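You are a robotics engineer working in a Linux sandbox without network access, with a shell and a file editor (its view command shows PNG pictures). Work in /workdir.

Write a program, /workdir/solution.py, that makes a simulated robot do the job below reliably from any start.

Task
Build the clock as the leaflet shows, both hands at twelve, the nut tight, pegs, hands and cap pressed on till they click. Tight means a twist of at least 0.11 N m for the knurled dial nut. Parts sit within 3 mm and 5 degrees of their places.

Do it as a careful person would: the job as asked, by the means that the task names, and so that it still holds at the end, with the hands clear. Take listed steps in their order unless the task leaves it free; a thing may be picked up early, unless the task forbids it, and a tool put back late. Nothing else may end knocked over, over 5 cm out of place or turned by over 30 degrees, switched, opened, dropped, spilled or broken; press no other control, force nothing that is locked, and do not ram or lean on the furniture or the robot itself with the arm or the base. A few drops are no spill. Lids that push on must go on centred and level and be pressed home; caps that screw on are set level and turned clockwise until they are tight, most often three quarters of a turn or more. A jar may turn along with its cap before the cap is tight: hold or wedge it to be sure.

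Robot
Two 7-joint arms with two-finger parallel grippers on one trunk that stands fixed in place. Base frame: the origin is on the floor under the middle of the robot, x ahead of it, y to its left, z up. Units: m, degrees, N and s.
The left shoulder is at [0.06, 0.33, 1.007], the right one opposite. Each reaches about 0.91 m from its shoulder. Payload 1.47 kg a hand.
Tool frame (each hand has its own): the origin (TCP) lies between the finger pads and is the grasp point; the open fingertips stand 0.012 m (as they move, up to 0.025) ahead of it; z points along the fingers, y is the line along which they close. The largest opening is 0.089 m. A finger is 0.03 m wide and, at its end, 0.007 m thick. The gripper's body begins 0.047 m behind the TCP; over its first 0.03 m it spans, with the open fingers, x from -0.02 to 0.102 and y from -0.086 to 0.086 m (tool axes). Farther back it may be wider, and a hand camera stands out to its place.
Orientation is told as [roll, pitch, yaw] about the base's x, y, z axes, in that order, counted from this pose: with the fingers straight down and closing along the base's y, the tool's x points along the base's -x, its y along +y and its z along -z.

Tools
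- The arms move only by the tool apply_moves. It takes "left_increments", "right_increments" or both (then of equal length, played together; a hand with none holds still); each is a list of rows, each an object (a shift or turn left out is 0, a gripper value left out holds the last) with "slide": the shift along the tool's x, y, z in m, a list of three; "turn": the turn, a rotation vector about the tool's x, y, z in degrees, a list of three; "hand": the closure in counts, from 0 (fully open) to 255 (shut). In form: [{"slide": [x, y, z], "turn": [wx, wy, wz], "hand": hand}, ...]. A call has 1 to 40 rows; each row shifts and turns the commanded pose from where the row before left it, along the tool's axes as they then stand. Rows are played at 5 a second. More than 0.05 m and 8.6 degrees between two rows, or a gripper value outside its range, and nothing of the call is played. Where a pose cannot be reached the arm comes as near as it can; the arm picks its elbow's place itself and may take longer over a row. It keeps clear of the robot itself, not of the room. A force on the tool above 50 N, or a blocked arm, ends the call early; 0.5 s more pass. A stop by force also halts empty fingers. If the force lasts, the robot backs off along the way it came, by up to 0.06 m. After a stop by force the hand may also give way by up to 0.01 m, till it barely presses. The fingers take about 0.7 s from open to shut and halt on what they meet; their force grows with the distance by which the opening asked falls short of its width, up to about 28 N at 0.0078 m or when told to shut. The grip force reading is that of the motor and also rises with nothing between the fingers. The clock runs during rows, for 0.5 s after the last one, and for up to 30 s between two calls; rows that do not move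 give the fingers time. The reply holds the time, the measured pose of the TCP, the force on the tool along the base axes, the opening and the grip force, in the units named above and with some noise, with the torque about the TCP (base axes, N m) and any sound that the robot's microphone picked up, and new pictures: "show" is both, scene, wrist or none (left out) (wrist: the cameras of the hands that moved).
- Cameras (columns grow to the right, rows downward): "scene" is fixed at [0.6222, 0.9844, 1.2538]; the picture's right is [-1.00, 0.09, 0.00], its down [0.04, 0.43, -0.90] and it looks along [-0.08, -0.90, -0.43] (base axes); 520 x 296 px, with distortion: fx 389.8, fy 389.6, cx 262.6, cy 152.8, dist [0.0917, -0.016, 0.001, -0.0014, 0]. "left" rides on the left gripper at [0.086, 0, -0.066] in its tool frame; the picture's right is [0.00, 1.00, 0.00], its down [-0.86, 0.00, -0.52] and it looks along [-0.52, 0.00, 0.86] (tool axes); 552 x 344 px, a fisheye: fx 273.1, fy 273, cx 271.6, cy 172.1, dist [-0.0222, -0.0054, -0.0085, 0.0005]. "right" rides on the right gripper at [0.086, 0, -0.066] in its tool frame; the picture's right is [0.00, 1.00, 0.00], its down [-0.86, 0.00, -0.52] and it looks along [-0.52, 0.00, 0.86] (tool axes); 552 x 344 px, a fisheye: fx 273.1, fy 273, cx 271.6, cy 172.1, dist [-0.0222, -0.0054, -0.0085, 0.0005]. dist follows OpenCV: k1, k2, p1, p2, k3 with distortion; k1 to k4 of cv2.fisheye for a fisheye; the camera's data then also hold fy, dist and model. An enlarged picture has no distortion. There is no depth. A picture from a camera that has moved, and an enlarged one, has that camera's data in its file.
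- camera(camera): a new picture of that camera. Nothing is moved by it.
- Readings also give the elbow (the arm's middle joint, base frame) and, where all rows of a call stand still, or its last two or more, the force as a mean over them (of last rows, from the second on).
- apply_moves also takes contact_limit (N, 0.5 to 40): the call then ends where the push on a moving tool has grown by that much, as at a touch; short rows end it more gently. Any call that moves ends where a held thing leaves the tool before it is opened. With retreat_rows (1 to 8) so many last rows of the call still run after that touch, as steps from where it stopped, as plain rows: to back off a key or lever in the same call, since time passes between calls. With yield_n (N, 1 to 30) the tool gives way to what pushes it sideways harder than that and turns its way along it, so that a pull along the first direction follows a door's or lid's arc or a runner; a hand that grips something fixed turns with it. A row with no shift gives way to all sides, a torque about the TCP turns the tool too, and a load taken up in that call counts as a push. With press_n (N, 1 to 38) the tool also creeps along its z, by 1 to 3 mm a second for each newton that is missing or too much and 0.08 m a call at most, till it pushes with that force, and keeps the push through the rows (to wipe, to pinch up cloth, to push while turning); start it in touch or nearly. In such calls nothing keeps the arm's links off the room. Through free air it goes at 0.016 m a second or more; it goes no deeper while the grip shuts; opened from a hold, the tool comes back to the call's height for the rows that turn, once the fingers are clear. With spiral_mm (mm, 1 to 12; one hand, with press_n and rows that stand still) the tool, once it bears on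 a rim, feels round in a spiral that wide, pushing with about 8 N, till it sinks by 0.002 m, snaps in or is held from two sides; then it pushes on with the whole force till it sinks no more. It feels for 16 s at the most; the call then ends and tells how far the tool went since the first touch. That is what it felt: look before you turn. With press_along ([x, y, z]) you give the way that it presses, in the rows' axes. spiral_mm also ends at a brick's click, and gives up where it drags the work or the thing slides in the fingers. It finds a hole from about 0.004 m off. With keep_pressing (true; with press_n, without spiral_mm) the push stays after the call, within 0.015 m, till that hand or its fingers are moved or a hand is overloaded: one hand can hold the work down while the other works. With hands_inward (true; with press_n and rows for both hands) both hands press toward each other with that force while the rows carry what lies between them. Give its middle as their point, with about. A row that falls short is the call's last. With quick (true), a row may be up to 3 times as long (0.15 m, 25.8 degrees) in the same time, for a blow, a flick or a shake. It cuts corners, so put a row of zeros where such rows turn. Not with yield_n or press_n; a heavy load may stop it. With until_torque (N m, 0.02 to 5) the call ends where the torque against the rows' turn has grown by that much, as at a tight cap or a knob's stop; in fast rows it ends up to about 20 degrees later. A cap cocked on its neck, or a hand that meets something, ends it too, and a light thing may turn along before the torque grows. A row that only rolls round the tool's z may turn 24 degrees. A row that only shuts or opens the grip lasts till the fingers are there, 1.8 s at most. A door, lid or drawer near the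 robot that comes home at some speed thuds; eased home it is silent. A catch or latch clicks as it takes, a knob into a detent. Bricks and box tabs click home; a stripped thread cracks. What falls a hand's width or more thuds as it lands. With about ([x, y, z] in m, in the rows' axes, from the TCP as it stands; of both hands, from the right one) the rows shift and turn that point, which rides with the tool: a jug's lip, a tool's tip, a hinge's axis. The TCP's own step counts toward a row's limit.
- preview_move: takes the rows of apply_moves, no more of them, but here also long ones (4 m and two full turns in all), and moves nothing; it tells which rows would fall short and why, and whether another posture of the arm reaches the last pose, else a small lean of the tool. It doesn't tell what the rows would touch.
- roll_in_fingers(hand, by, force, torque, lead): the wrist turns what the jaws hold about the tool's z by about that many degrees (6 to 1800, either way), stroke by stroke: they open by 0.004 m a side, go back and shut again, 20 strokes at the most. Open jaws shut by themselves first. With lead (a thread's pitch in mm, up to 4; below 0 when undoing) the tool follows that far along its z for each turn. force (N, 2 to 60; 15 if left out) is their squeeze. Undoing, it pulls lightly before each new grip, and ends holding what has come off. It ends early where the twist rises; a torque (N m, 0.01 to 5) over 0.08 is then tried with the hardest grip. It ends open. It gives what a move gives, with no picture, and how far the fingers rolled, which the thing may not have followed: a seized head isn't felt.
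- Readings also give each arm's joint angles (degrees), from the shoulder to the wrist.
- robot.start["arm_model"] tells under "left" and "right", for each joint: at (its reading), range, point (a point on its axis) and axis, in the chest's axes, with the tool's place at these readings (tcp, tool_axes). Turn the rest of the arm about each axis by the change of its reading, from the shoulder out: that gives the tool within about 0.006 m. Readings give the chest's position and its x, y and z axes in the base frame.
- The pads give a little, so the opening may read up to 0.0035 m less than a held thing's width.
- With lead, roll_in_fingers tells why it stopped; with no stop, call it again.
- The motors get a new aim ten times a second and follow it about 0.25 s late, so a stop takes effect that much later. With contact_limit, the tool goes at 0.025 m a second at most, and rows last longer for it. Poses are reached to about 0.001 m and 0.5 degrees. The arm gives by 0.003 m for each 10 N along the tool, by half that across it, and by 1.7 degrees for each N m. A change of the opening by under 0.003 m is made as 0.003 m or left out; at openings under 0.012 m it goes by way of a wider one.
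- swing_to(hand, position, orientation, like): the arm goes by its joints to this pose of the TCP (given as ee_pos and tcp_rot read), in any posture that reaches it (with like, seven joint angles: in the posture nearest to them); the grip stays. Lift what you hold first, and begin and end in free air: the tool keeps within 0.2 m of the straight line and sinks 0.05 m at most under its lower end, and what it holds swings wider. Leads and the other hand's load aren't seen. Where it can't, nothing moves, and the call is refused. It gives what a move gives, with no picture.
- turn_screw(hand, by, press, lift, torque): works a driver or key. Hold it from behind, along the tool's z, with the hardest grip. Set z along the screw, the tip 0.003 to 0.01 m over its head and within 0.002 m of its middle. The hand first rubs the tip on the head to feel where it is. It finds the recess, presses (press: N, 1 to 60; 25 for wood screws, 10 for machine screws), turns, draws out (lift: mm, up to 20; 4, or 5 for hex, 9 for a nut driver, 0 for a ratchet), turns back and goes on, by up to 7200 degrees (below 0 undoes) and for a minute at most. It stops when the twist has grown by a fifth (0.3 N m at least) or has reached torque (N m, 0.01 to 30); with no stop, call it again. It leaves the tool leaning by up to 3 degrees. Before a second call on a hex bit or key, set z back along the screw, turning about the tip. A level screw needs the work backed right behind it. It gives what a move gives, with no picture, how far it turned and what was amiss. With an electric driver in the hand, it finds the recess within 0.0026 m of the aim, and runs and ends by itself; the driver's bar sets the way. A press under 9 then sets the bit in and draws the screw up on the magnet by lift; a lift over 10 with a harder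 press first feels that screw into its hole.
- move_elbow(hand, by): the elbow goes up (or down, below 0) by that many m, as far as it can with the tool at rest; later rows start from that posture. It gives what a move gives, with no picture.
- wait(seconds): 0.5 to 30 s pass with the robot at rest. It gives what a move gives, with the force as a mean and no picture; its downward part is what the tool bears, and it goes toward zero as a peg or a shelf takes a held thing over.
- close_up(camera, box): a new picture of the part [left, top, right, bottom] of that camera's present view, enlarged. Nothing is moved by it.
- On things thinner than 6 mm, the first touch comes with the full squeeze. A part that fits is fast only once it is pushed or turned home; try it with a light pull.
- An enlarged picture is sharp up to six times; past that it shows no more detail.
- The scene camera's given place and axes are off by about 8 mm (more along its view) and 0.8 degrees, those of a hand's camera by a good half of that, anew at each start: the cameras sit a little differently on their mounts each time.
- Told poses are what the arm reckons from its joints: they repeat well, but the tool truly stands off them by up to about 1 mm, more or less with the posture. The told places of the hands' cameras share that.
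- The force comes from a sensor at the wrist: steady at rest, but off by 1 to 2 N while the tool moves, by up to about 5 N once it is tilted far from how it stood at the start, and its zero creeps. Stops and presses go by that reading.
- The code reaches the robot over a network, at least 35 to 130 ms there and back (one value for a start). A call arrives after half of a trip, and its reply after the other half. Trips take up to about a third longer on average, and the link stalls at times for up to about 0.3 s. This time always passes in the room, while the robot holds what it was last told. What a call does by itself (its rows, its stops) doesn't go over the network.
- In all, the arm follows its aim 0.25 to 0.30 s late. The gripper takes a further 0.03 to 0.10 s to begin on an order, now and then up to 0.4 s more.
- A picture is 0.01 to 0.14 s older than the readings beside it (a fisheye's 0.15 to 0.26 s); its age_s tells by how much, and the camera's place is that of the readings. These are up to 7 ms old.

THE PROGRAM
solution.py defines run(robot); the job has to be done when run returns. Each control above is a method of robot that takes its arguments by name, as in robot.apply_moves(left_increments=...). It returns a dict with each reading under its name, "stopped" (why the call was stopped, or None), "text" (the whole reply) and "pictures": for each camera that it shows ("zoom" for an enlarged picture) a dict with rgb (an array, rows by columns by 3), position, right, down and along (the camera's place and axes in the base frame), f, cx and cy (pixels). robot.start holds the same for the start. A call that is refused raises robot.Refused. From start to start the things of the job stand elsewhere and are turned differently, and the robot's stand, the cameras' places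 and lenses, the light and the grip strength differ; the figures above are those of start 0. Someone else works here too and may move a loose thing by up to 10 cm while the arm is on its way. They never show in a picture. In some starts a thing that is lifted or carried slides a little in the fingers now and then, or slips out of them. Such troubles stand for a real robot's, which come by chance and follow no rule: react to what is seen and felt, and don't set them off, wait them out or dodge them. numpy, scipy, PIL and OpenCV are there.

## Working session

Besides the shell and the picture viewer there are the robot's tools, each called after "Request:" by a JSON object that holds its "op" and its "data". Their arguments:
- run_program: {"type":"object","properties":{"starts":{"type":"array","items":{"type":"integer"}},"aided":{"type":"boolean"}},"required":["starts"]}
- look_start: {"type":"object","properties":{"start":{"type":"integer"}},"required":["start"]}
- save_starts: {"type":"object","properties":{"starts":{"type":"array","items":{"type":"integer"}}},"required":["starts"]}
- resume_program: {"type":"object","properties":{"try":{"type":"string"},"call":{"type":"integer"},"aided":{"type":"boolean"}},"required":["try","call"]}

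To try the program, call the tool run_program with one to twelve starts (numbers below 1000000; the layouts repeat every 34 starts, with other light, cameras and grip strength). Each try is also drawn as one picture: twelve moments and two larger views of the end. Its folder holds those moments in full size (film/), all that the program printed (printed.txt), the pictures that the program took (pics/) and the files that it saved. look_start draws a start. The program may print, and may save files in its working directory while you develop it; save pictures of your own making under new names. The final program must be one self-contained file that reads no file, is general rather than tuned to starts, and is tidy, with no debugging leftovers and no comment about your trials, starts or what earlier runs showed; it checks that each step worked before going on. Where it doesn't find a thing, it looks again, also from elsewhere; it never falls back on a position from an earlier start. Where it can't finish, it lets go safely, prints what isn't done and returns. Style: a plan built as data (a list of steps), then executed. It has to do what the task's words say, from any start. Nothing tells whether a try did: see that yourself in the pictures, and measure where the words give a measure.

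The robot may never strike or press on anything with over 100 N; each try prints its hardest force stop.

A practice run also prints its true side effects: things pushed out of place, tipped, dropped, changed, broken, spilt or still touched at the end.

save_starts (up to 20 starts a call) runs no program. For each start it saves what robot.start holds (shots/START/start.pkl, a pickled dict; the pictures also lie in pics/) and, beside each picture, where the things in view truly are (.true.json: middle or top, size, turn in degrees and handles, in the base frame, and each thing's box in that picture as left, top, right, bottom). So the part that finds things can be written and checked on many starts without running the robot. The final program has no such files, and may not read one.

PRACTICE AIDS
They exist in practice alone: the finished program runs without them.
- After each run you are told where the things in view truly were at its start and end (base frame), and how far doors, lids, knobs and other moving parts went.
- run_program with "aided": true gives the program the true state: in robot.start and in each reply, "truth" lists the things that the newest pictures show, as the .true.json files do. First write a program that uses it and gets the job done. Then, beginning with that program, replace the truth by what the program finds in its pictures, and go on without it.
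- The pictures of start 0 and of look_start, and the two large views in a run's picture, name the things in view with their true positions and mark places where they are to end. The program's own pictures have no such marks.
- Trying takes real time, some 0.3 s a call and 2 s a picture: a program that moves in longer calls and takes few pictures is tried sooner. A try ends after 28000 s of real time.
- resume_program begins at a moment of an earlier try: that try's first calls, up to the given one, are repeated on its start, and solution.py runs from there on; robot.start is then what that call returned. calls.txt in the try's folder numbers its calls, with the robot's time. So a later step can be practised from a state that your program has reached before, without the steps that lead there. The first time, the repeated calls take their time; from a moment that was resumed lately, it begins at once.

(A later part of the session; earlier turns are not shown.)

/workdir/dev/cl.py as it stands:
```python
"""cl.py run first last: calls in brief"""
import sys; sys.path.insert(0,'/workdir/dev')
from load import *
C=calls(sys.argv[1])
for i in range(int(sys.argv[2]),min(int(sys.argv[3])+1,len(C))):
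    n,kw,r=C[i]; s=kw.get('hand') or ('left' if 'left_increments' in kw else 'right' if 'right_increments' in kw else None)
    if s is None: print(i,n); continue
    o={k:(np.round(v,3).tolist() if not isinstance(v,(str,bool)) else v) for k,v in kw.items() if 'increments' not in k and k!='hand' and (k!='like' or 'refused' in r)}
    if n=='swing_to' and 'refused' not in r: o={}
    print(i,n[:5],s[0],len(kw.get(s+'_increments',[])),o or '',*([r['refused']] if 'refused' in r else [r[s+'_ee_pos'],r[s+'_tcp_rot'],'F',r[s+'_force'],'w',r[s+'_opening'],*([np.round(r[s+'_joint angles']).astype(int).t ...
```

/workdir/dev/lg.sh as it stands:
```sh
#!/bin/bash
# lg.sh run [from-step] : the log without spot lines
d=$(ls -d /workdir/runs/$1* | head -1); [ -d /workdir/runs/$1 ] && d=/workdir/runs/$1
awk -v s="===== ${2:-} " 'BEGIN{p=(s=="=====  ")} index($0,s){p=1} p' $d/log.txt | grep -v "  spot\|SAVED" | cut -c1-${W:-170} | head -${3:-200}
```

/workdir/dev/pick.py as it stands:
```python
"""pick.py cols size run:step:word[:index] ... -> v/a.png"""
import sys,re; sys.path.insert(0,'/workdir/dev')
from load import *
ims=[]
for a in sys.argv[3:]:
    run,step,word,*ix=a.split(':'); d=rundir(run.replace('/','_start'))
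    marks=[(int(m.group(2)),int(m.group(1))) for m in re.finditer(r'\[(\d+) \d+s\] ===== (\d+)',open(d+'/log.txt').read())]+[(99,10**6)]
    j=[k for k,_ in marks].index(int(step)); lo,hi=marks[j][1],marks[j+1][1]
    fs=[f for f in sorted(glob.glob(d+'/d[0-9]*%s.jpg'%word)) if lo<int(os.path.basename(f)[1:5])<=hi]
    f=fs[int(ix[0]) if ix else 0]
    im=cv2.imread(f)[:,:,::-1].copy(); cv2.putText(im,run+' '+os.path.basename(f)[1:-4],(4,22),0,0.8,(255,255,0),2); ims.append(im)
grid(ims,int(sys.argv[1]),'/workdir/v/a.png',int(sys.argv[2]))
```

Request:
{"op": "run_program", "data": {"starts": [68,69,70,71,72,73]}}

```text
start 68: the program ran to its end; ended at 1827 s after 1398 calls; force stops 0; side effects: none; picture: runs/047_start68/film.png
truly, at the start (base frame, m): clock case middle [0.693, 0.034, 0.76], turned -89.0 degrees; clock movement middle [0.548, 0.281, 0.776], turned -90.0 degrees; printed clock dial middle [0.684, 0.358, 0.785], turned -90.0 degrees; rubber washer middle [0.537, 0.366, 0.759], turned -90.0 degrees; brass washer middle [0.537, 0.438, 0.759], turned -90.0 degrees; teal hour peg middle [0.505, -0.272, 0.75], turned -152.0 degrees; teal hour peg middle [0.547, -0.298, 0.76], turned -145.0 degrees; orange hour peg middle [0.627, -0.226, 0.762], turned -87.0 degrees; teal hour peg middle [0.622, -0.131, 0.762], turned -87.0 degrees; teal hour peg middle [0.588, -0.113, 0.756], turned -77.0 degrees; orange hour peg middle [0.693, -0.076, 0.75], turned -32.0 degrees; teal hour peg middle [0.603, -0.165, 0.756], turned -175.0 degrees; teal hour peg middle [0.63, -0.273, 0.762], turned -87.0 degrees; orange hour peg middle [0.645, -0.324, 0.756], turned -108.0 degrees; teal hour peg middle [0.692, -0.162, 0.756], turned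 34.0 degrees; teal hour peg middle [0.68, -0.223, 0.762], turned -87.0 degrees
truly, at the end (base frame, m): clock case middle [0.694, 0.034, 0.76], turned -89.0 degrees; clock movement middle [0.576, 0.259, 0.776], turned -90.0 degrees; printed clock dial middle [0.676, 0.029, 0.77], turned -86.0 degrees; rubber washer middle [0.511, 0.357, 0.753], turned -88.0 degrees; brass washer middle [0.693, 0.024, 0.772], turned 102.0 degrees; teal hour peg middle [0.505, -0.272, 0.75], turned -152.0 degrees; teal hour peg middle [0.547, -0.298, 0.761], turned -144.0 degrees; orange hour peg middle [0.627, -0.226, 0.762], turned -87.0 degrees; teal hour peg middle [0.622, -0.131, 0.762], turned -87.0 degrees; teal hour peg middle [0.588, -0.113, 0.756], turned -77.0 degrees; orange hour peg middle [0.718, -0.228, 0.756], turned 142.0 degrees; teal hour peg middle [0.603, -0.165, 0.756], turned -175.0 degrees; teal hour peg middle [0.63, -0.273, 0.762], turned -87.0 degrees; orange hour peg middle [0.645, -0.324, 0.756], turned -108.0 degrees; teal hour peg middle [0.692, -0.162, 0.756], turned 34.0 degrees; teal hour peg middle [0.68, -0.223, 0.762], turned -87.0 degrees
  trouble: the movement has moved
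  trouble: something is in the way of the movement
FAILED 3 put the movement in the case
  trouble: DROPPED
  trouble: the rubber washer cannot be gripped
  trouble: the rubber washer cannot be gripped
FAILED 4 put the rubber washer on the shaft
  trouble: DROPPED
  trouble: the brass washer is not in the fingers
  trouble: DROPPED
  trouble: the nut is not on the shaft
  trouble: the nut is not on the shaft
FAILED 19 screw the nut tight
  trouble: DROPPED
  trouble: the part does not sit in its place
  trouble: no hour hand is found
FAILED 20 press the hour hand on at twelve
  trouble: DROPPED
  trouble: the minute hand has not clicked
  trouble: the minute hand has not clicked
FAILED 21 press the minute hand on at twelve
  trouble: DROPPED
  trouble: the cap does not go into place
  trouble: the part does not sit in its place
FAILED 22 press the cap on

start 69: the program ran to its end; ended at 1322 s after 1011 calls; force stops 1, the hardest at 52 N; side effects: none; picture: runs/047_start69/film.png
truly, at the start (base frame, m): clock case middle [0.644, -0.043, 0.757], turned -79.0 degrees; clock movement middle [0.49, 0.237, 0.773], turned -89.0 degrees; printed clock dial middle [0.625, 0.315, 0.782], turned -89.0 degrees; rubber washer middle [0.478, 0.322, 0.757], turned -89.0 degrees; brass washer middle [0.476, 0.393, 0.756], turned -89.0 degrees; teal hour peg middle [0.552, -0.304, 0.753], turned -37.0 degrees; teal hour peg middle [0.582, -0.394, 0.753], turned 147.0 degrees; orange hour peg middle [0.61, -0.311, 0.753], turned 50.0 degrees; teal hour peg middle [0.609, -0.209, 0.76], turned -83.0 degrees; teal hour peg middle [0.56, -0.16, 0.748], turned 130.0 degrees; orange hour peg middle [0.667, -0.152, 0.748], turned 39.0 degrees; teal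 hour peg middle [0.615, -0.256, 0.76], turned -83.0 degrees; teal hour peg middle [0.626, -0.406, 0.753], turned -97.0 degrees; orange hour peg middle [0.728, -0.349, 0.753], turned 3.0 degrees; teal hour peg middle [0.641, -0.244, 0.753], turned -12.0 degrees; teal hour peg middle [0.705, -0.307, 0.753], turned 117.0 degrees
truly, at the end (base frame, m): clock case middle [0.644, -0.043, 0.757], turned -79.0 degrees; clock movement middle [0.631, -0.046, 0.774], turned -79.0 degrees; printed clock dial middle [0.6, 0.311, 0.782], turned -89.0 degrees; rubber washer middle [0.625, -0.047, 0.764], turned 149.0 degrees; brass washer middle [0.433, 0.376, 0.748], turned -152.0 degrees; teal hour peg middle [0.552, -0.304, 0.753], turned -37.0 degrees; teal hour peg middle [0.583, -0.394, 0.753], turned 147.0 degrees; orange hour peg middle [0.61, -0.311, 0.753], turned 50.0 degrees; teal hour peg middle [0.609, -0.209, 0.76], turned -83.0 degrees; teal hour peg middle [0.56, -0.16, 0.748], turned 130.0 degrees; orange hour peg middle [0.667, -0.152, 0.748], turned 39.0 degrees; teal hour peg middle [0.615, -0.256, 0.76], turned -83.0 degrees; teal hour peg middle [0.626, -0.406, 0.753], turned -96.0 degrees; orange hour peg middle [0.728, -0.349, 0.753], turned 3.0 degrees; teal hour peg middle [0.641, -0.244, 0.753], turned -12.0 degrees; teal hour peg middle [0.705, -0.307, 0.753], turned 117.0 degrees
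  trouble: the movement is not in the fingers
  trouble: DROPPED
  trouble: stopped in row 22 (left hand): the held thing left the tool; the commanded pose is now the measured one
  trouble: the dial is not where it should be
  trouble: the dial is not where it should be
  trouble: stopped in row 40 (left hand): the force on the tool passed its limit at 52 N (the readings are from after the stop); the commanded pose is now the measured one
FAILED 5 put the dial on
  trouble: DROPPED
  trouble: the brass washer cannot be gripped
  trouble: DROPPED
  trouble: something is in the way of the nut
  trouble: the nut is not on the shaft
FAILED 19 screw the nut tight
  trouble: DROPPED
  trouble: DROPPED
  trouble: DROPPED

start 70: the program ran to its end; ended at 1456 s after 1075 calls; force stops 0; side effects: none; picture: runs/047_start70/film.png
truly, at the start (base frame, m): clock case middle [0.649, 0.151, 0.761], turned -83.0 degrees; clock movement middle [0.489, 0.358, 0.778], turned -85.0 degrees; printed clock dial middle [0.629, 0.455, 0.788], turned -85.0 degrees; rubber washer middle [0.469, 0.45, 0.76], turned -85.0 degrees; brass washer middle [0.462, 0.527, 0.76], turned -85.0 degrees; teal hour peg middle [0.572, -0.168, 0.756], turned 84.0 degrees; teal hour peg middle [0.54, -0.227, 0.756], turned 20.0 degrees; orange hour peg middle [0.605, -0.151, 0.763], turned -83.0 degrees; teal hour peg middle [0.581, -0.026, 0.756], turned -44.0 degrees; teal hour peg middle [0.481, 0.007, 0.75], turned 163.0 degrees; orange hour peg middle [0.649, -0.007, 0.757], turned -26.0 degrees; teal hour peg middle [0.593, -0.089, 0.756], turned -31.0 degrees; teal hour peg middle [0.62, -0.23, 0.756], turned -21.0 degrees; orange hour peg middle [0.668, -0.223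, 0.756], turned -29.0 degrees; teal hour peg middle [0.655, -0.093, 0.763], turned -83.0 degrees; teal hour peg middle [0.645, -0.152, 0.756], turned -14.0 degrees
truly, at the end (base frame, m): clock case middle [0.648, 0.15, 0.761], turned -83.0 degrees; clock movement middle [0.634, 0.148, 0.779], turned -83.0 degrees; printed clock dial middle [0.628, 0.147, 0.771], turned -83.0 degrees; rubber washer middle [0.628, 0.147, 0.768], turned -89.0 degrees; brass washer middle [0.628, 0.147, 0.774], turned -164.0 degrees; teal hour peg middle [0.572, -0.168, 0.756], turned 84.0 degrees; teal hour peg middle [0.541, -0.227, 0.756], turned 20.0 degrees; orange hour peg middle [0.605, -0.151, 0.763], turned -83.0 degrees; teal hour peg middle [0.581, -0.026, 0.756], turned -44.0 degrees; teal hour peg middle [0.481, 0.007, 0.75], turned 163.0 degrees; orange hour peg middle [0.649, -0.007, 0.757], turned -24.0 degrees; teal hour peg middle [0.593, -0.089, 0.756], turned -31.0 degrees; teal hour peg middle [0.62, -0.23, 0.756], turned -21.0 degrees; orange hour peg middle [0.668, -0.223, 0.756], turned -29.0 degrees; teal hour peg middle [0.655, -0.093, 0.763], turned -83.0 degrees; teal hour peg middle [0.645, -0.152, 0.756], turned -14.0 degrees
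  trouble: DROPPED
  trouble: DROPPED
  trouble: DROPPED
  trouble: DROPPED
  trouble: DROPPED
  trouble: stopped (right hand): the held thing left the tool; the commanded pose is now the measured one
  trouble: the minute hand has not clicked
FAILED 21 press the minute hand on at twelve
  trouble: DROPPED
  trouble: the cap does not go into place
  trouble: the cap has not clicked
FAILED 22 press the cap on

start 71: the program ran to its end; ended at 1320 s after 967 calls; force stops 0; side effects: none; picture: runs/047_start71/film.png
truly, at the start (base frame, m): clock case middle [0.73, -0.094, 0.766], turned -98.0 degrees; clock movement middle [0.661, 0.161, 0.782], turned -92.0 degrees; printed clock dial middle [0.801, 0.232, 0.791], turned -92.0 degrees; rubber washer middle [0.653, 0.247, 0.765], turned -92.0 degrees; brass washer middle [0.656, 0.318, 0.765], turned -92.0 degrees; teal hour peg middle [0.553, -0.354, 0.768], turned -95.0 degrees; teal hour peg middle [0.56, -0.417, 0.761], turned -159.0 degrees; orange hour peg middle [0.605, -0.359, 0.768], turned -95.0 degrees; teal hour peg middle [0.638, -0.258, 0.761], turned 49.0 degrees; teal hour peg middle [0.597, -0.236, 0.762], turned -43.0 degrees; orange hour peg middle [0.687, -0.273, 0.761], turned 9.0 degrees; teal hour peg middle [0.609, -0.311, 0.768], turned -95.0 degrees; teal hour peg middle [0.628, -0.393, 0.761], turned -58.0 degrees; orange hour peg middle [0.698, -0.435, 0.761], turned 22.0 degrees; teal hour peg middle [0.661, -0.316, 0.768], turned -95.0 degrees; teal hour peg middle [0.657, -0.364, 0.768], turned -95.0 degrees
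truly, at the end (base frame, m): clock case middle [0.732, -0.094, 0.766], turned -98.0 degrees; clock movement middle [0.718, -0.092, 0.783], turned -98.0 degrees; printed clock dial middle [0.713, -0.091, 0.775], turned -98.0 degrees; rubber washer middle [0.713, -0.092, 0.772], turned -110.0 degrees; brass washer middle [0.647, 0.31, 0.756], turned -89.0 degrees; teal hour peg middle [0.553, -0.354, 0.768], turned -95.0 degrees; teal hour peg middle [0.56, -0.417, 0.762], turned -159.0 degrees; orange hour peg middle [0.605, -0.359, 0.768], turned -95.0 degrees; teal hour peg middle [0.638, -0.258, 0.762], turned 49.0 degrees; teal hour peg middle [0.597, -0.236, 0.762], turned -43.0 degrees; orange hour peg middle [0.687, -0.273, 0.762], turned 9.0 degrees; teal hour peg middle [0.609, -0.311, 0.768], turned -95.0 degrees; teal hour peg middle [0.628, -0.393, 0.762], turned -58.0 degrees; orange hour peg middle [0.699, -0.435, 0.762], turned 22.0 degrees; teal hour peg middle [0.661, -0.316, 0.768], turned -95.0 degrees; teal hour peg middle [0.657, -0.364, 0.768], turned -95.0 degrees
  trouble: DROPPED
  trouble: DROPPED
  trouble: the brass washer is not in the fingers
  trouble: the brass washer is not in the fingers
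FAILED 18 put the brass washer on the shaft
  trouble: DROPPED
  trouble: the nut is not on the shaft
  trouble: something is in the way of the nut
FAILED 19 screw the nut tight
  trouble: DROPPED
  trouble: DROPPED
  trouble: DROPPED

start 72: the program ran to its end; ended at 1560 s after 1061 calls; force stops 0; side effects: none; picture: runs/047_start72/film.png
truly, at the start (base frame, m): clock case middle [0.75, -0.085, 0.765], turned -95.0 degrees; clock movement middle [0.644, 0.166, 0.782], turned -90.0 degrees; printed clock dial middle [0.788, 0.247, 0.791], turned -90.0 degrees; rubber washer middle [0.632, 0.256, 0.764], turned -90.0 degrees; brass washer middle [0.632, 0.331, 0.764], turned -90.0 degrees; teal hour peg middle [0.582, -0.357, 0.768], turned -95.0 degrees; teal hour peg middle [0.582, -0.384, 0.761], turned -22.0 degrees; orange hour peg middle [0.632, -0.337, 0.761], turned -74.0 degrees; teal hour peg middle [0.631, -0.209, 0.755], turned 9.0 degrees; teal hour peg middle [0.573, -0.188, 0.755], turned -51.0 degrees; orange hour peg middle [0.677, -0.259, 0.761], turned -33.0 degrees; teal hour peg middle [0.665, -0.285, 0.761], turned -39.0 degrees; teal hour peg middle [0.609, -0.399, 0.761], turned -73.0 degrees; orange hour peg middle [0.681, -0.431, 0.761], turned 10.0 degrees; teal hour peg middle [0.718, -0.302, 0.761], turned -105.0 degrees; teal hour peg middle [0.691, -0.366, 0.768], turned -95.0 degrees
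truly, at the end (base frame, m): clock case middle [0.75, -0.084, 0.765], turned -95.0 degrees; clock movement middle [0.736, -0.084, 0.783], turned -95.0 degrees; printed clock dial middle [0.731, -0.083, 0.775], turned -95.0 degrees; rubber washer middle [0.729, -0.084, 0.772], turned -162.0 degrees; brass washer middle [0.616, 0.333, 0.755], turned -94.0 degrees; teal hour peg middle [0.582, -0.357, 0.768], turned -95.0 degrees; teal hour peg middle [0.582, -0.384, 0.761], turned -22.0 degrees; orange hour peg middle [0.632, -0.337, 0.761], turned -74.0 degrees; teal hour peg middle [0.631, -0.209, 0.755], turned 9.0 degrees; teal hour peg middle [0.573, -0.188, 0.755], turned -51.0 degrees; orange hour peg middle [0.677, -0.259, 0.761], turned -33.0 degrees; teal hour peg middle [0.665, -0.285, 0.761], turned -39.0 degrees; teal hour peg middle [0.609, -0.399, 0.761], turned -73.0 degrees; orange hour peg middle [0.681, -0.431, 0.761], turned 10.0 degrees; teal hour peg middle [0.718, -0.302, 0.761], turned -104.0 degrees; teal hour peg middle [0.691, -0.366, 0.768], turned -95.0 degrees
  trouble: DROPPED
  trouble: DROPPED
  trouble: the brass washer is not in the fingers
  trouble: stopped in row 2 (left hand): the held thing left the tool; the commanded pose is now the measured one
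  trouble: stopped in row 2 (left hand): the held thing left the tool; the commanded pose is now the measured one
FAILED 18 put the brass washer on the shaft
  trouble: DROPPED
  trouble: the nut is not on the shaft
  trouble: something is in the way of the nut
FAILED 19 screw the nut tight
  trouble: DROPPED
  trouble: DROPPED
  trouble: DROPPED
  trouble: the cap does not go into place
  trouble: the cap has not clicked
FAILED 22 press the cap on

start 73: the program ran to its end; ended at 1433 s after 1008 calls; force stops 0; side effects: none; picture: runs/047_start73/film.png
truly, at the start (base frame, m): clock case middle [0.66, -0.092, 0.76], turned -91.0 degrees; clock movement middle [0.58, 0.184, 0.777], turned -90.0 degrees; printed clock dial middle [0.723, 0.264, 0.786], turned -90.0 degrees; rubber washer middle [0.569, 0.274, 0.759], turned -90.0 degrees; brass washer middle [0.568, 0.348, 0.759], turned -90.0 degrees; teal hour peg middle [0.481, -0.321, 0.75], turned 129.0 degrees; teal hour peg middle [0.552, -0.377, 0.763], turned -91.0 degrees; orange hour peg middle [0.608, -0.329, 0.763], turned -91.0 degrees; teal hour peg middle [0.61, -0.23, 0.763], turned -91.0 degrees; teal hour peg middle [0.547, -0.196, 0.757], turned -69.0 degrees; orange hour peg middle [0.665, -0.231, 0.763], turned -91.0 degrees; teal hour peg middle [0.609, -0.279, 0.763], turned -91.0 degrees; teal hour peg middle [0.582, -0.37, 0.756], turned -159.0 degrees; orange hour peg middle [0.633, -0.36, 0.756], turned 19.0 degrees; teal hour peg middle [0.642, -0.29, 0.756], turned -35.0 degrees; teal hour peg middle [0.662, -0.33, 0.763], turned -91.0 degrees
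truly, at the end (base frame, m): clock case middle [0.66, -0.091, 0.76], turned -91.0 degrees; clock movement middle [0.646, -0.091, 0.778], turned -91.0 degrees; printed clock dial middle [0.641, -0.091, 0.77], turned -91.0 degrees; rubber washer middle [0.641, -0.092, 0.767], turned -170.0 degrees; brass washer middle [0.554, 0.343, 0.75], turned -105.0 degrees; teal hour peg middle [0.481, -0.321, 0.75], turned 129.0 degrees; teal hour peg middle [0.552, -0.377, 0.763], turned -91.0 degrees; orange hour peg middle [0.608, -0.329, 0.763], turned -91.0 degrees; teal hour peg middle [0.61, -0.23, 0.763], turned -91.0 degrees; teal hour peg middle [0.547, -0.196, 0.757], turned -70.0 degrees; orange hour peg middle [0.665, -0.231, 0.763], turned -91.0 degrees; teal hour peg middle [0.609, -0.279, 0.763], turned -91.0 degrees; teal hour peg middle [0.582, -0.372, 0.756], turned -91.0 degrees; orange hour peg middle [0.634, -0.358, 0.756], turned 47.0 degrees; teal hour peg middle [0.643, -0.292, 0.756], turned -61.0 degrees; teal hour peg middle [0.662, -0.33, 0.763], turned -91.0 degrees
  trouble: DROPPED
  trouble: DROPPED
  trouble: the brass washer is not in the fingers
  trouble: the brass washer is not in the fingers
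FAILED 18 put the brass washer on the shaft
  trouble: DROPPED
  trouble: the nut is not on the shaft
  trouble: something is in the way of the nut
FAILED 19 screw the nut tight
  trouble: DROPPED
  trouble: DROPPED
  trouble: DROPPED
```

```bash
cd /workdir; W=150 dev/lg.sh 047_start68 3 14; W=170 dev/lg.sh 047_start69 5 24; W=150 dev/lg.sh 047_start71 18 10;  W=150 dev/lg.sh 047_start72 18 14; W=150 dev/lg.sh 047_start70 18 14; W=150 dev/lg.sh 047_start71 19 22
```

```text
[101 126s] ===== 3 put the movement in the case cpu 9
[106 134s] twelve [0.   0.   0.   0.04 0.   0.01 0.   0.16 0.23 1.74 0.3  0.18]
[109 137s] twelve [0.   0.   0.05 0.03 0.   0.   0.25 0.51 1.79 0.63 0.15 0.  ]
[109 137s] dial ([684.7, 357.9, 783.7], [-0.1, -0.1, 0.5]) 38.742577293314305
[124 153s] inspect movement ([543.4, 280.8, 748.6], [-0.1, -0.9, 0.5]) tilt 1 0.69 50.3
[127 157s] close [0.0, 0.0, 0.0] 0.0 w 53.2 cost 0.02 ([-11.9, 0.0, 32.3], [174.9, -0.0, 42.1])
[127 157s] TROUBLE the movement has moved
[137 169s] clock right [-0.1, 0.1, 0.0] 1.27
[138 169s] sits ([0.0, 0.2, 0.1], [-0.0, -0.0, 1.5]) 0.01 -0.3
[143 176s] twelve [0.   0.   0.   0.03 0.03 0.   0.   0.16 0.36 1.74 0.62 0.18]
[146 178s] twelve [0.51 1.75 0.63 0.15 0.   0.   0.   0.04 0.06 0.   0.   0.24]
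[146 178s] dial ([684.4, 357.7, 783.7], [-0.1, -0.1, 0.5]) 38.74919074495144
[158 191s] inspect movement ([598.5, 282.0, 749.3], [-0.1, 0.5, -0.2]) tilt 1 0.91 20.6
[160 194s] draw out [-29.6, -22.9, 0.0]
[479 614s] ===== 5 put the dial on cpu 34
[481 616s] clock right [0.2, 0.0, 0.0] 10.75
[485 622s] clock right [-0.2, -0.7, 0.0] 10.7
[486 629s] dial over [ 13.1  37.5  16.9  98.5  55.6  28.8 -85.5]
[487 629s] TROUBLE the dial is not where it should be
[499 646s] clock right [0.2, 0.7, 0.0] 10.75
[503 652s] clock right [-0.2, -0.8, 0.0] 10.71
[504 658s] dial over [ 12.4  37.4  17.5  98.4  55.6  28.8 -85.3]
[505 658s] TROUBLE the dial is not where it should be
[518 700s] TROUBLE stopped in row 40 (left hand): the force on the tool passed its limit at 52 N (the readings are from after the stop); the commanded pose is now the mea
[518 700s] ===== 18 put the brass washer on the shaft cpu 35
[535 721s] inspect brass washer ([452.0, 387.7, 755.2], [0.1, 0.0, -2.2]) tilt 0 1.0 41.1
[538 726s] close [0.2, 0.4, 0.0] 1.0 w 20.0 cost 0.60 ([-12.4, 0.0, 23.2], [-144.5, 66.5, -45.7])
[542 732s] picked [0.0, 0.8, 0.5] w 19.6 [-0.2  0.3 -0.3] 28.1
[543 734s] weight [-0.5 -0.4  0.1]
[547 740s] TROUBLE DROPPED
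[563 758s] inspect brass washer ([432.7, 376.2, 747.1], [-0.7, -0.5, -1.2]) tilt 1 0.95 38.5
[563 758s] TROUBLE the brass washer cannot be gripped
[572 769s] clock right [0.0, 0.7, 0.0] 10.74
[573 769s] sits ([0.0, -0.4, 3.1], [0.0, -0.0, -0.1]) 1.0 6.6
[573 769s] ===== 19 screw the nut tight cpu 37
[596 797s] inspect nut ([753.5, -460.9, 741.9], [0.1, 1.2, -0.3]) tilt 1 0.9 30.8
[599 801s] close [-0.5, -0.2, 0.0] 0.74 w 19.4 cost 0.00 ([-14.5, 0.0, 26.8], [-169.1, 15.4, -50.4])
[603 807s] picked [-0.1, 0.0, 0.8] w 18.9 [-0.3  0.  -0.4] 27.8
[263 350s] ===== 18 put the brass washer on the shaft cpu 15
[279 374s] inspect brass washer ([656.5, 317.8, 763.3], [0.1, 0.3, 0.3]) tilt 0 1.0 28.7
[282 377s] close [-0.2, 0.2, 0.0] 1.0 w 19.9 cost 0.00 ([-12.4, 0.0, 23.2], [-171.0, 2.0, -54.4])
[285 382s] picked [0.6, 0.2, 0.3] w 20.7 [ 0.7  1.1 -0.1] 27.8
[286 384s] weight [0.  0.4 0.3]
[290 389s] TROUBLE DROPPED
[308 411s] inspect brass washer ([642.7, 307.4, 755.4], [0.2, 0.6, 0.8]) tilt 1 1.0 26.2
[311 416s] close [-0.1, 0.0, 0.0] 1.0 w 19.9 cost 0.40 ([-12.4, 0.0, 23.2], [153.6, 51.7, 49.3])
[316 423s] picked [0.2, -0.2, 4.0] w 0.0 [0.6 0.4 1.3] 22.2
[316 423s] TROUBLE the brass washer is not in the fingers
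[237 339s] ===== 18 put the brass washer on the shaft cpu 12
[253 361s] inspect brass washer ([631.7, 331.0, 762.9], [-0.5, 0.2, 0.8]) tilt 1 1.0 35.8
[256 365s] close [-0.2, -0.1, 0.0] 1.0 w 21.0 cost 0.00 ([-12.4, 0.0, 23.2], [171.3, -1.3, 54.4])
[260 371s] picked [0.6, -0.3, -0.1] w 22.1 [-1.2  0.5 -0.1] 28.1
[261 373s] weight [0.3 0.1 0.5]
[265 378s] TROUBLE DROPPED
[283 401s] inspect brass washer ([607.0, 333.2, 754.1], [-0.4, 0.3, -1.3]) tilt 1 0.99 32.3
[286 405s] close [0.0, -0.1, 0.0] 1.0 w 21.0 cost 0.00 ([-12.4, 0.0, 23.2], [170.7, 2.2, 54.3])
[290 411s] picked [-1.4, -0.2, 3.0] w 0.0 [-2.7  0.1  0.3] 21.7
[290 411s] TROUBLE the brass washer is not in the fingers
[291 413s] TROUBLE stopped in row 2 (left hand): the held thing left the tool; the commanded pose is now the measured one
[292 413s] TROUBLE stopped in row 2 (left hand): the held thing left the tool; the commanded pose is now the measured one
[297 420s] ===== 19 screw the nut tight cpu 14
[326 453s] inspect nut ([810.2, -475.1, 754.3], [-0.3, -0.4, -1.3]) tilt 0 0.89 31.3
[312 404s] ===== 18 put the brass washer on the shaft cpu 19
[340 437s] inspect brass washer ([462.1, 527.5, 758.7], [-0.4, 0.1, 0.7]) tilt 0 0.92 39.3
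[343 442s] close [-0.5, -0.1, 0.0] 1.0 w 21.7 cost 0.20 ([-12.4, 0.0, 23.2], [169.5, 7.9, 53.6])
[348 449s] picked [0.3, 0.3, 0.8] w 22.7 [ 0.5 -0.7 -1. ] 28.1
[349 451s] weight [-0.1 -0.1  0. ]
[353 456s] TROUBLE DROPPED
[371 475s] inspect brass washer ([468.2, 544.7, 749.9], [0.6, 1.0, 0.5]) tilt 1 0.89 33.6
[374 480s] close [-0.3, -0.2, 0.0] 1.0 w 21.7 cost 0.40 ([-12.4, 0.0, 23.2], [130.0, 86.9, 41.7])
[377 485s] picked [-0.2, 0.2, 2.7] w 21.6 [ 1.4 -0.2  0. ] 27.7
[378 487s] weight [0.2 0.2 0.3]
[383 494s] shaft [-0.8, 0.4, 0.0] 1.0
[384 494s] in hand [-0.3, 0.0, -0.3] [-0.  -0.2  0.2] 1.0
[389 504s] feel [0.0, 0.0, 0.0] [-0.1, 0.0, 0.2] through 2.7
[395 511s] clock left [-0.2, -0.1, 0.0] 7.61
[353 476s] ===== 19 screw the nut tight cpu 17
[370 495s] inspect nut ([743.6, -461.0, 754.1], [-0.2, 0.5, -1.2]) tilt 1 0.89 27.5
[373 499s] close [-0.1, -0.1, 0.0] 0.74 w 19.3 cost 0.00 ([-14.5, 0.0, 26.8], [-169.9, 14.5, -49.5])
[378 506s] picked [0.2, 1.0, -0.3] w 19.9 [-0.5 -0.7  0.2] 28.0
[379 507s] weight [-0.2  0.   0.2]
[383 512s] TROUBLE DROPPED
[400 531s] inspect nut ([752.5, -466.0, 754.5], [-0.4, 0.7, -0.5]) tilt 1 0.88 27.0
[403 534s] close [-0.2, 0.0, 0.0] 0.69 w 19.3 cost 0.00 ([-14.5, 0.0, 26.8], [-169.7, 15.9, -49.7])
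[407 540s] picked [-0.8, -0.5, -0.4] w 19.6 [-0.5 -1.2  0.4] 27.5
[408 542s] weight [-0.4  0.1  0. ]
[413 548s] shaft [0.0, 0.2, 0.0] 0.82
[414 548s] in hand [-0.1, 0.0, 0.0] [-0.   0.9  0.3] 0.67
[420 558s] feel [0.0, 0.0, 0.0] [0.1, 0.4, 1.1] through 4.2
[426 565s] clock right [0.0, 0.1, 0.0] -8.2
[427 565s] sits ([0.0, 0.5, -0.2], [-0.0, 0.0, -0.3]) 1.0 15.3
[429 566s] clock right [0.1, 0.1, 0.0] -8.18
[434 580s] stroke 6 False False [-0.08  0.05  0.01] [0.3, 0.1, -0.6]
[441 594s] stroke 6 False False [0.   0.09 0.  ] [0.3, -0.1, -0.8]
[449 610s] stroke 6 False False [-0.09  0.14 -0.01] [0.3, 0.6, -0.8]
[456 625s] stroke 6 False False [-0.05  0.09  0.  ] [1.1, 0.3, -0.6]
[463 640s] stroke 6 False False [0.   0.04 0.01] [0.1, 0.6, -0.9]
[471 656s] stroke 6 False False [-0.08  0.05 -0.01] [0.6, 0.6, -0.4]
```

```bash
cd /workdir && W=150 dev/lg.sh 047_start68 3 40 | sed -n 15,26p; W=150 dev/lg.sh 047_start69 3 60 | grep -v twelve | sed -n 1,42p; W=150 dev/lg.sh 047_start71 19 60 | sed -n 22,42p
```

```text
[163 198s] close [0.2, -0.1, 0.0] 0.78 w 3.2 cost 0.00 ([-34.4, 0.0, 61.1], [-172.4, 7.4, -47.0])
[168 205s] picked [-0.6, 0.2, 0.8] w 3.5 [0.  0.3 0. ] 25.2
[169 207s] weight [-0.1  0.1  0.7]
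[186 229s] inspect movement ([570.2, 258.8, 748.6], [0.2, -0.8, -0.2]) tilt 1 0.69 49.2
[186 229s] relocate  gap 12.4
[192 237s] close [-0.3, 0.4, 0.0] 0.66 w 57.4 cost 0.36 ([0.0, -0.1, 22.1], [-126.7, 126.7, 0.7])
[194 241s] TROUBLE something is in the way of the movement
[198 247s] ===== 4 put the rubber washer on the shaft cpu 15
[225 279s] inspect rubber washer ([537.2, 366.0, 756.2], [0.8, -0.3, -0.6]) tilt 1 0.74 14.3
[228 284s] close [0.0, 0.1, 0.0] 1.0 w 24.2 cost 0.00 ([-13.2, 0.0, 23.2], [165.3, 7.5, 67.9])
[232 290s] picked [0.4, 0.1, 0.4] w 22.3 [ 0.3 -0.3  0. ] 0.8
[233 292s] weight [0.1 0.  0. ]
[66 80s] ===== 3 put the movement in the case cpu 6
[74 93s] dial ([624.6, 314.5, 780.1], [-0.1, -0.0, 1.1]) 37.55315927708255
[86 106s] inspect movement ([727.0, 234.2, 744.9], [-0.4, -1.9, 0.1]) tilt 2 0.3 5.8
[97 120s] inspect movement ([647.6, 449.2, 747.7], [0.7, -0.4, -0.0]) tilt 1 0.09 1.6
[108 134s] inspect movement ([664.1, 181.2, 747.7], [-0.7, -0.4, 0.1]) tilt 1 0.09 1.4
[119 146s] inspect movement ([726.5, 280.4, 746.3], [-0.2, -1.8, 0.9]) tilt 2 0.3 7.1
[130 159s] inspect movement ([726.2, 292.2, 745.7], [-0.1, -1.1, 0.5]) tilt 1 0.31 7.2
[141 173s] inspect movement ([576.0, 179.5, 747.7], [-0.7, -0.5, 0.1]) tilt 1 0.1 1.3
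[152 188s] inspect movement ([726.6, 288.7, 743.2], [-0.1, -0.8, 0.1]) tilt 1 0.36 8.5
[163 201s] inspect movement ([617.0, 180.3, 747.8], [-0.2, -0.5, -0.1]) tilt 1 0.11 1.4
[174 216s] inspect movement ([605.0, 448.5, 747.6], [0.9, -0.3, 0.5]) tilt 1 0.1 1.4
[185 229s] inspect movement ([726.4, 305.0, 746.5], [0.0, -0.4, 0.4]) tilt 0 0.51 12.4
[188 233s] draw out [30.1, 93.3, 0.0]
[191 237s] close [2.0, 0.4, 0.0] 0.33 w 3.2 cost 0.00 ([-34.4, 0.0, 61.2], [-173.3, 3.8, -45.8])
[194 242s] picked [0.1, -0.6, -0.4] w 0.0 [-0.1  0.6  0.2] 19.8
[194 242s] TROUBLE the movement is not in the fingers
[205 257s] clock right [-0.4, 1.0, 0.0] 10.81
[206 257s] sits ([0.0, 0.0, 0.0], [0.0, 0.0, 0.0]) 0.0 0.1
[214 266s] dial ([624.7, 314.9, 780.0], [-0.1, -0.1, 1.1]) 37.49343554556256
[226 278s] inspect movement ([671.1, 449.3, 747.7], [0.4, 0.6, -0.1]) tilt 1 0.09 1.5
[237 292s] inspect movement ([726.6, 236.7, 745.4], [-0.3, -1.6, -0.1]) tilt 2 0.25 4.8
[248 304s] inspect movement ([686.9, 181.6, 747.7], [-0.4, 0.5, -0.5]) tilt 1 0.09 1.5
[259 319s] inspect movement ([727.2, 274.9, 743.1], [0.2, -0.7, 1.2]) tilt 1 0.43 9.2
[270 330s] inspect movement ([726.8, 252.4, 746.0], [-0.3, -2.3, 0.7]) tilt 2 0.32 7.1
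[281 346s] inspect movement ([642.0, 208.2, 748.6], [-0.9, -0.1, -0.3]) tilt 1 0.17 1.4
[292 361s] inspect movement ([726.4, 266.8, 745.9], [-0.4, -2.1, 0.3]) tilt 2 0.34 7.2
[303 375s] inspect movement ([596.8, 180.1, 747.7], [-0.6, 0.5, -0.3]) tilt 1 0.1 1.3
[314 389s] inspect movement ([607.0, 448.3, 747.8], [0.6, -0.3, 0.2]) tilt 1 0.08 1.5
[325 401s] inspect movement ([726.5, 307.1, 747.2], [0.5, -0.0, -0.1]) tilt 0 0.48 11.9
[361 446s] inspect movement ([484.7, 236.6, 746.5], [0.0, -0.6, 1.1]) tilt 1 0.66 32.9
[364 450s] close [-0.1, 0.1, 0.0] 0.6 w 53.2 cost 0.02 ([-11.9, 0.0, 32.3], [-174.9, -0.0, -42.7])
[367 456s] picked [-0.1, -0.6, -0.9] w 52.9 [0.2 0.4 0.6] 27.9
[368 458s] weight [0.  0.1 0.8]
[373 466s] clock left [0.5, -0.9, 0.0] 10.68
[374 466s] in hand [0.3, 0.0, 0.1] [ 0.1 -0.5  0.3] 0.66
[382 478s] feel [0.0, 0.0, 0.0] [0.3, 0.1, 1.5] through 4.5
[388 486s] clock left [-0.2, 0.0, 0.0] 10.66
[389 486s] sits ([0.0, -0.1, 2.4], [-0.0, -0.0, -0.2]) 0.96 37.6
[389 486s] ===== 4 put the rubber washer on the shaft cpu 31
[406 504s] inspect rubber washer ([477.7, 321.5, 754.3], [0.4, 1.3, -0.6]) tilt 1 0.78 15.5
[410 511s] close [0.0, -0.2, 0.0] 0.96 w 24.2 cost 0.60 ([-13.2, 0.0, 23.2], [-127.7, 75.2, -54.9])
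[415 519s] picked [0.0, 1.2, -0.1] w 24.1 [-0.2  1.  -0.3] 6.1
[471 656s] stroke 6 False False [-0.08  0.05 -0.01] [0.6, 0.6, -0.4]
[479 672s] stroke 6 False False [-0.03  0.09  0.  ] [0.0, 1.3, -0.5]
[485 685s] stroke 6 False False [ 0.01 -0.06 -0.01] [0.9, 0.6, -0.3]
[492 700s] stroke 6 False False [ 0.02 -0.04 -0.01] [0.8, 1.0, -1.0]
[499 715s] stroke 6 False False [-0.01 -0.04  0.  ] [1.2, 0.3, -0.8]
[505 729s] stroke 6 False False [0. 0. 0.] [1.2, 0.2, -1.0]
[513 745s] stroke 6 False False [-0.04  0.08 -0.02] [0.4, 1.1, 0.8]
[519 759s] stroke 6 False False [ 0.03 -0.04 -0.01] [0.5, 1.3, -0.9]
[527 774s] stroke 6 False False [-0.01  0.07 -0.01] [0.1, 1.6, -0.9]
[534 789s] stroke 6 False False [-0.04  0.02  0.  ] [0.5, 1.6, -0.6]
[542 805s] stroke 6 False False [-0.07  0.07  0.  ] [0.8, 0.8, -0.5]
[550 821s] stroke 6 False False [ 0.    0.06 -0.01] [0.3, 1.4, -1.1]
[557 832s] TROUBLE the nut is not on the shaft
[599 878s] inspect nut ([652.0, -411.3, 758.2], [-1.4, 0.1, 1.7]) tilt 1 0.69 6.8
[610 891s] inspect nut ([599.8, -406.7, 758.1], [0.9, 0.0, -0.8]) tilt 1 0.66 7.3
[621 903s] inspect nut ([547.7, -401.9, 757.9], [-0.1, -0.8, -1.4]) tilt 1 0.7 8.2
[632 916s] inspect nut ([665.1, -269.0, 757.6], [1.7, 0.6, 0.3]) tilt 2 0.63 7.1
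[643 927s] inspect nut ([731.0, -280.0, 754.2], [0.8, 0.0, 4.3]) tilt 1 0.77 4.3
[688 984s] inspect nut ([612.8, -264.5, 757.9], [-0.4, -0.3, 0.6]) tilt 0 0.67 7.1
[699 997s] inspect nut ([560.9, -259.6, 758.1], [0.3, -0.6, -0.9]) tilt 1 0.68 7.0
[710 1010s] inspect nut ([664.8, -269.1, 758.0], [0.2, 0.1, -3.4]) tilt 0 0.68 7.2
```

```bash
cd /workdir && python dev/cl.py 047_start71 550 560 | cut -c1-260; for s in 69 72 73 68; do W=150 dev/lg.sh 047_start$s 19 60 | grep -v inspect | grep -B2 -m1 "not on the shaft"; W=150 dev/lg.sh 047_start$s 19 90 | grep -c stroke; done; python dev/pick.py 4 400 047/71:20:shaft 047/72:20:shaft 047/73:20:shaft 047/70:20:shaft 047/70:21:inspect:1 047/70:21:close:1 047/70:21:hand 047/70:22:inspect:1  047/72:22:inspect:1 047/72:22:close:1 047/68:22:inspect:1 047/69:18:inspect:1
```

```text
550 apply r 24 {'press_n': 7, 'press_along': [-0.105, 0.0, 0.995], 'until_torque': 0.11} [0.7128, -0.0912, 0.8073] [-0.2, 6.1, 140.1] F [-4.7, -0.7, 7.1] w 0.0192 
551 apply r 2  [0.7129, -0.0912, 0.8073] [-0.2, 6.1, 140.1] F [-4.4, -0.6, 6.9] w 0.0192 
552 apply r 2  [0.7128, -0.0914, 0.8072] [-0.2, 6.1, 140.1] F [-0.5, -0.5, -0.1] w 0.0272 
553 apply r 15  [0.7128, -0.0944, 0.8049] [-0.1, 5.8, -100.1] F [-0.1, 0.0, 0.1] w 0.0272 
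554 apply r 2  [0.7121, -0.0926, 0.8078] [-0.2, 5.7, -100.2] F [-0.4, 0.0, -0.1] w 0.0272 
555 apply r 2  [0.712, -0.0928, 0.8079] [0.1, 6.4, -100.1] F [-0.3, 0.5, 0.0] w 0.0272 
556 apply r 2  [0.7131, -0.0929, 0.8091] [0.3, 5.9, -99.6] F [-0.5, 0.1, 0.1] w 0.0272 
557 apply r 2  [0.7137, -0.0928, 0.8114] [0.4, 6.0, -99.6] F [-0.8, 0.0, 3.1] w 0.0051 
558 apply l 2  [0.4603, 0.4801, 1.0067] [0.2, 25.4, -179.9] F [0.6, 0.3, -0.5] w 0.0076 
559 apply r 2  [0.7137, -0.0928, 0.8114] [0.4, 6.0, -99.6] F [-0.8, 0.2, 3.2] w 0.0051 
560 apply r 2  [0.7138, -0.093, 0.8106] [0.1, 5.9, -99.7] F [0.3, -0.2, 3.0] w 0.0116 
[752 991s] sits ([-0.2, -0.4, 3.1], [0.0, -0.0, -0.0]) 1.0 7.6
[754 993s] clock right [0.2, -0.1, 0.0] 10.73
[761 1004s] TROUBLE the nut is not on the shaft
0
[571 932s] stroke 6 False False [-0.08  0.15  0.  ] [0.8, 1.1, -0.1]
[579 948s] stroke 6 False False [0.11 0.08 0.02] [0.8, 1.1, -0.9]
[586 960s] TROUBLE the nut is not on the shaft
26
[576 891s] stroke 6 False False [0.04 0.22 0.03] [-0.2, 1.5, -0.3]
[584 907s] stroke 6 False False [0.07 0.23 0.03] [0.7, 0.6, 0.6]
[591 918s] TROUBLE the nut is not on the shaft
24
[558 742s] stroke 6 False False [-0.14  0.11  0.06] [2.8, -1.8, 0.9]
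[566 761s] stroke 6 False False [-0.19  0.1   0.05] [2.8, -2.0, -0.1]
[573 772s] TROUBLE the nut is not on the shaft
8
```

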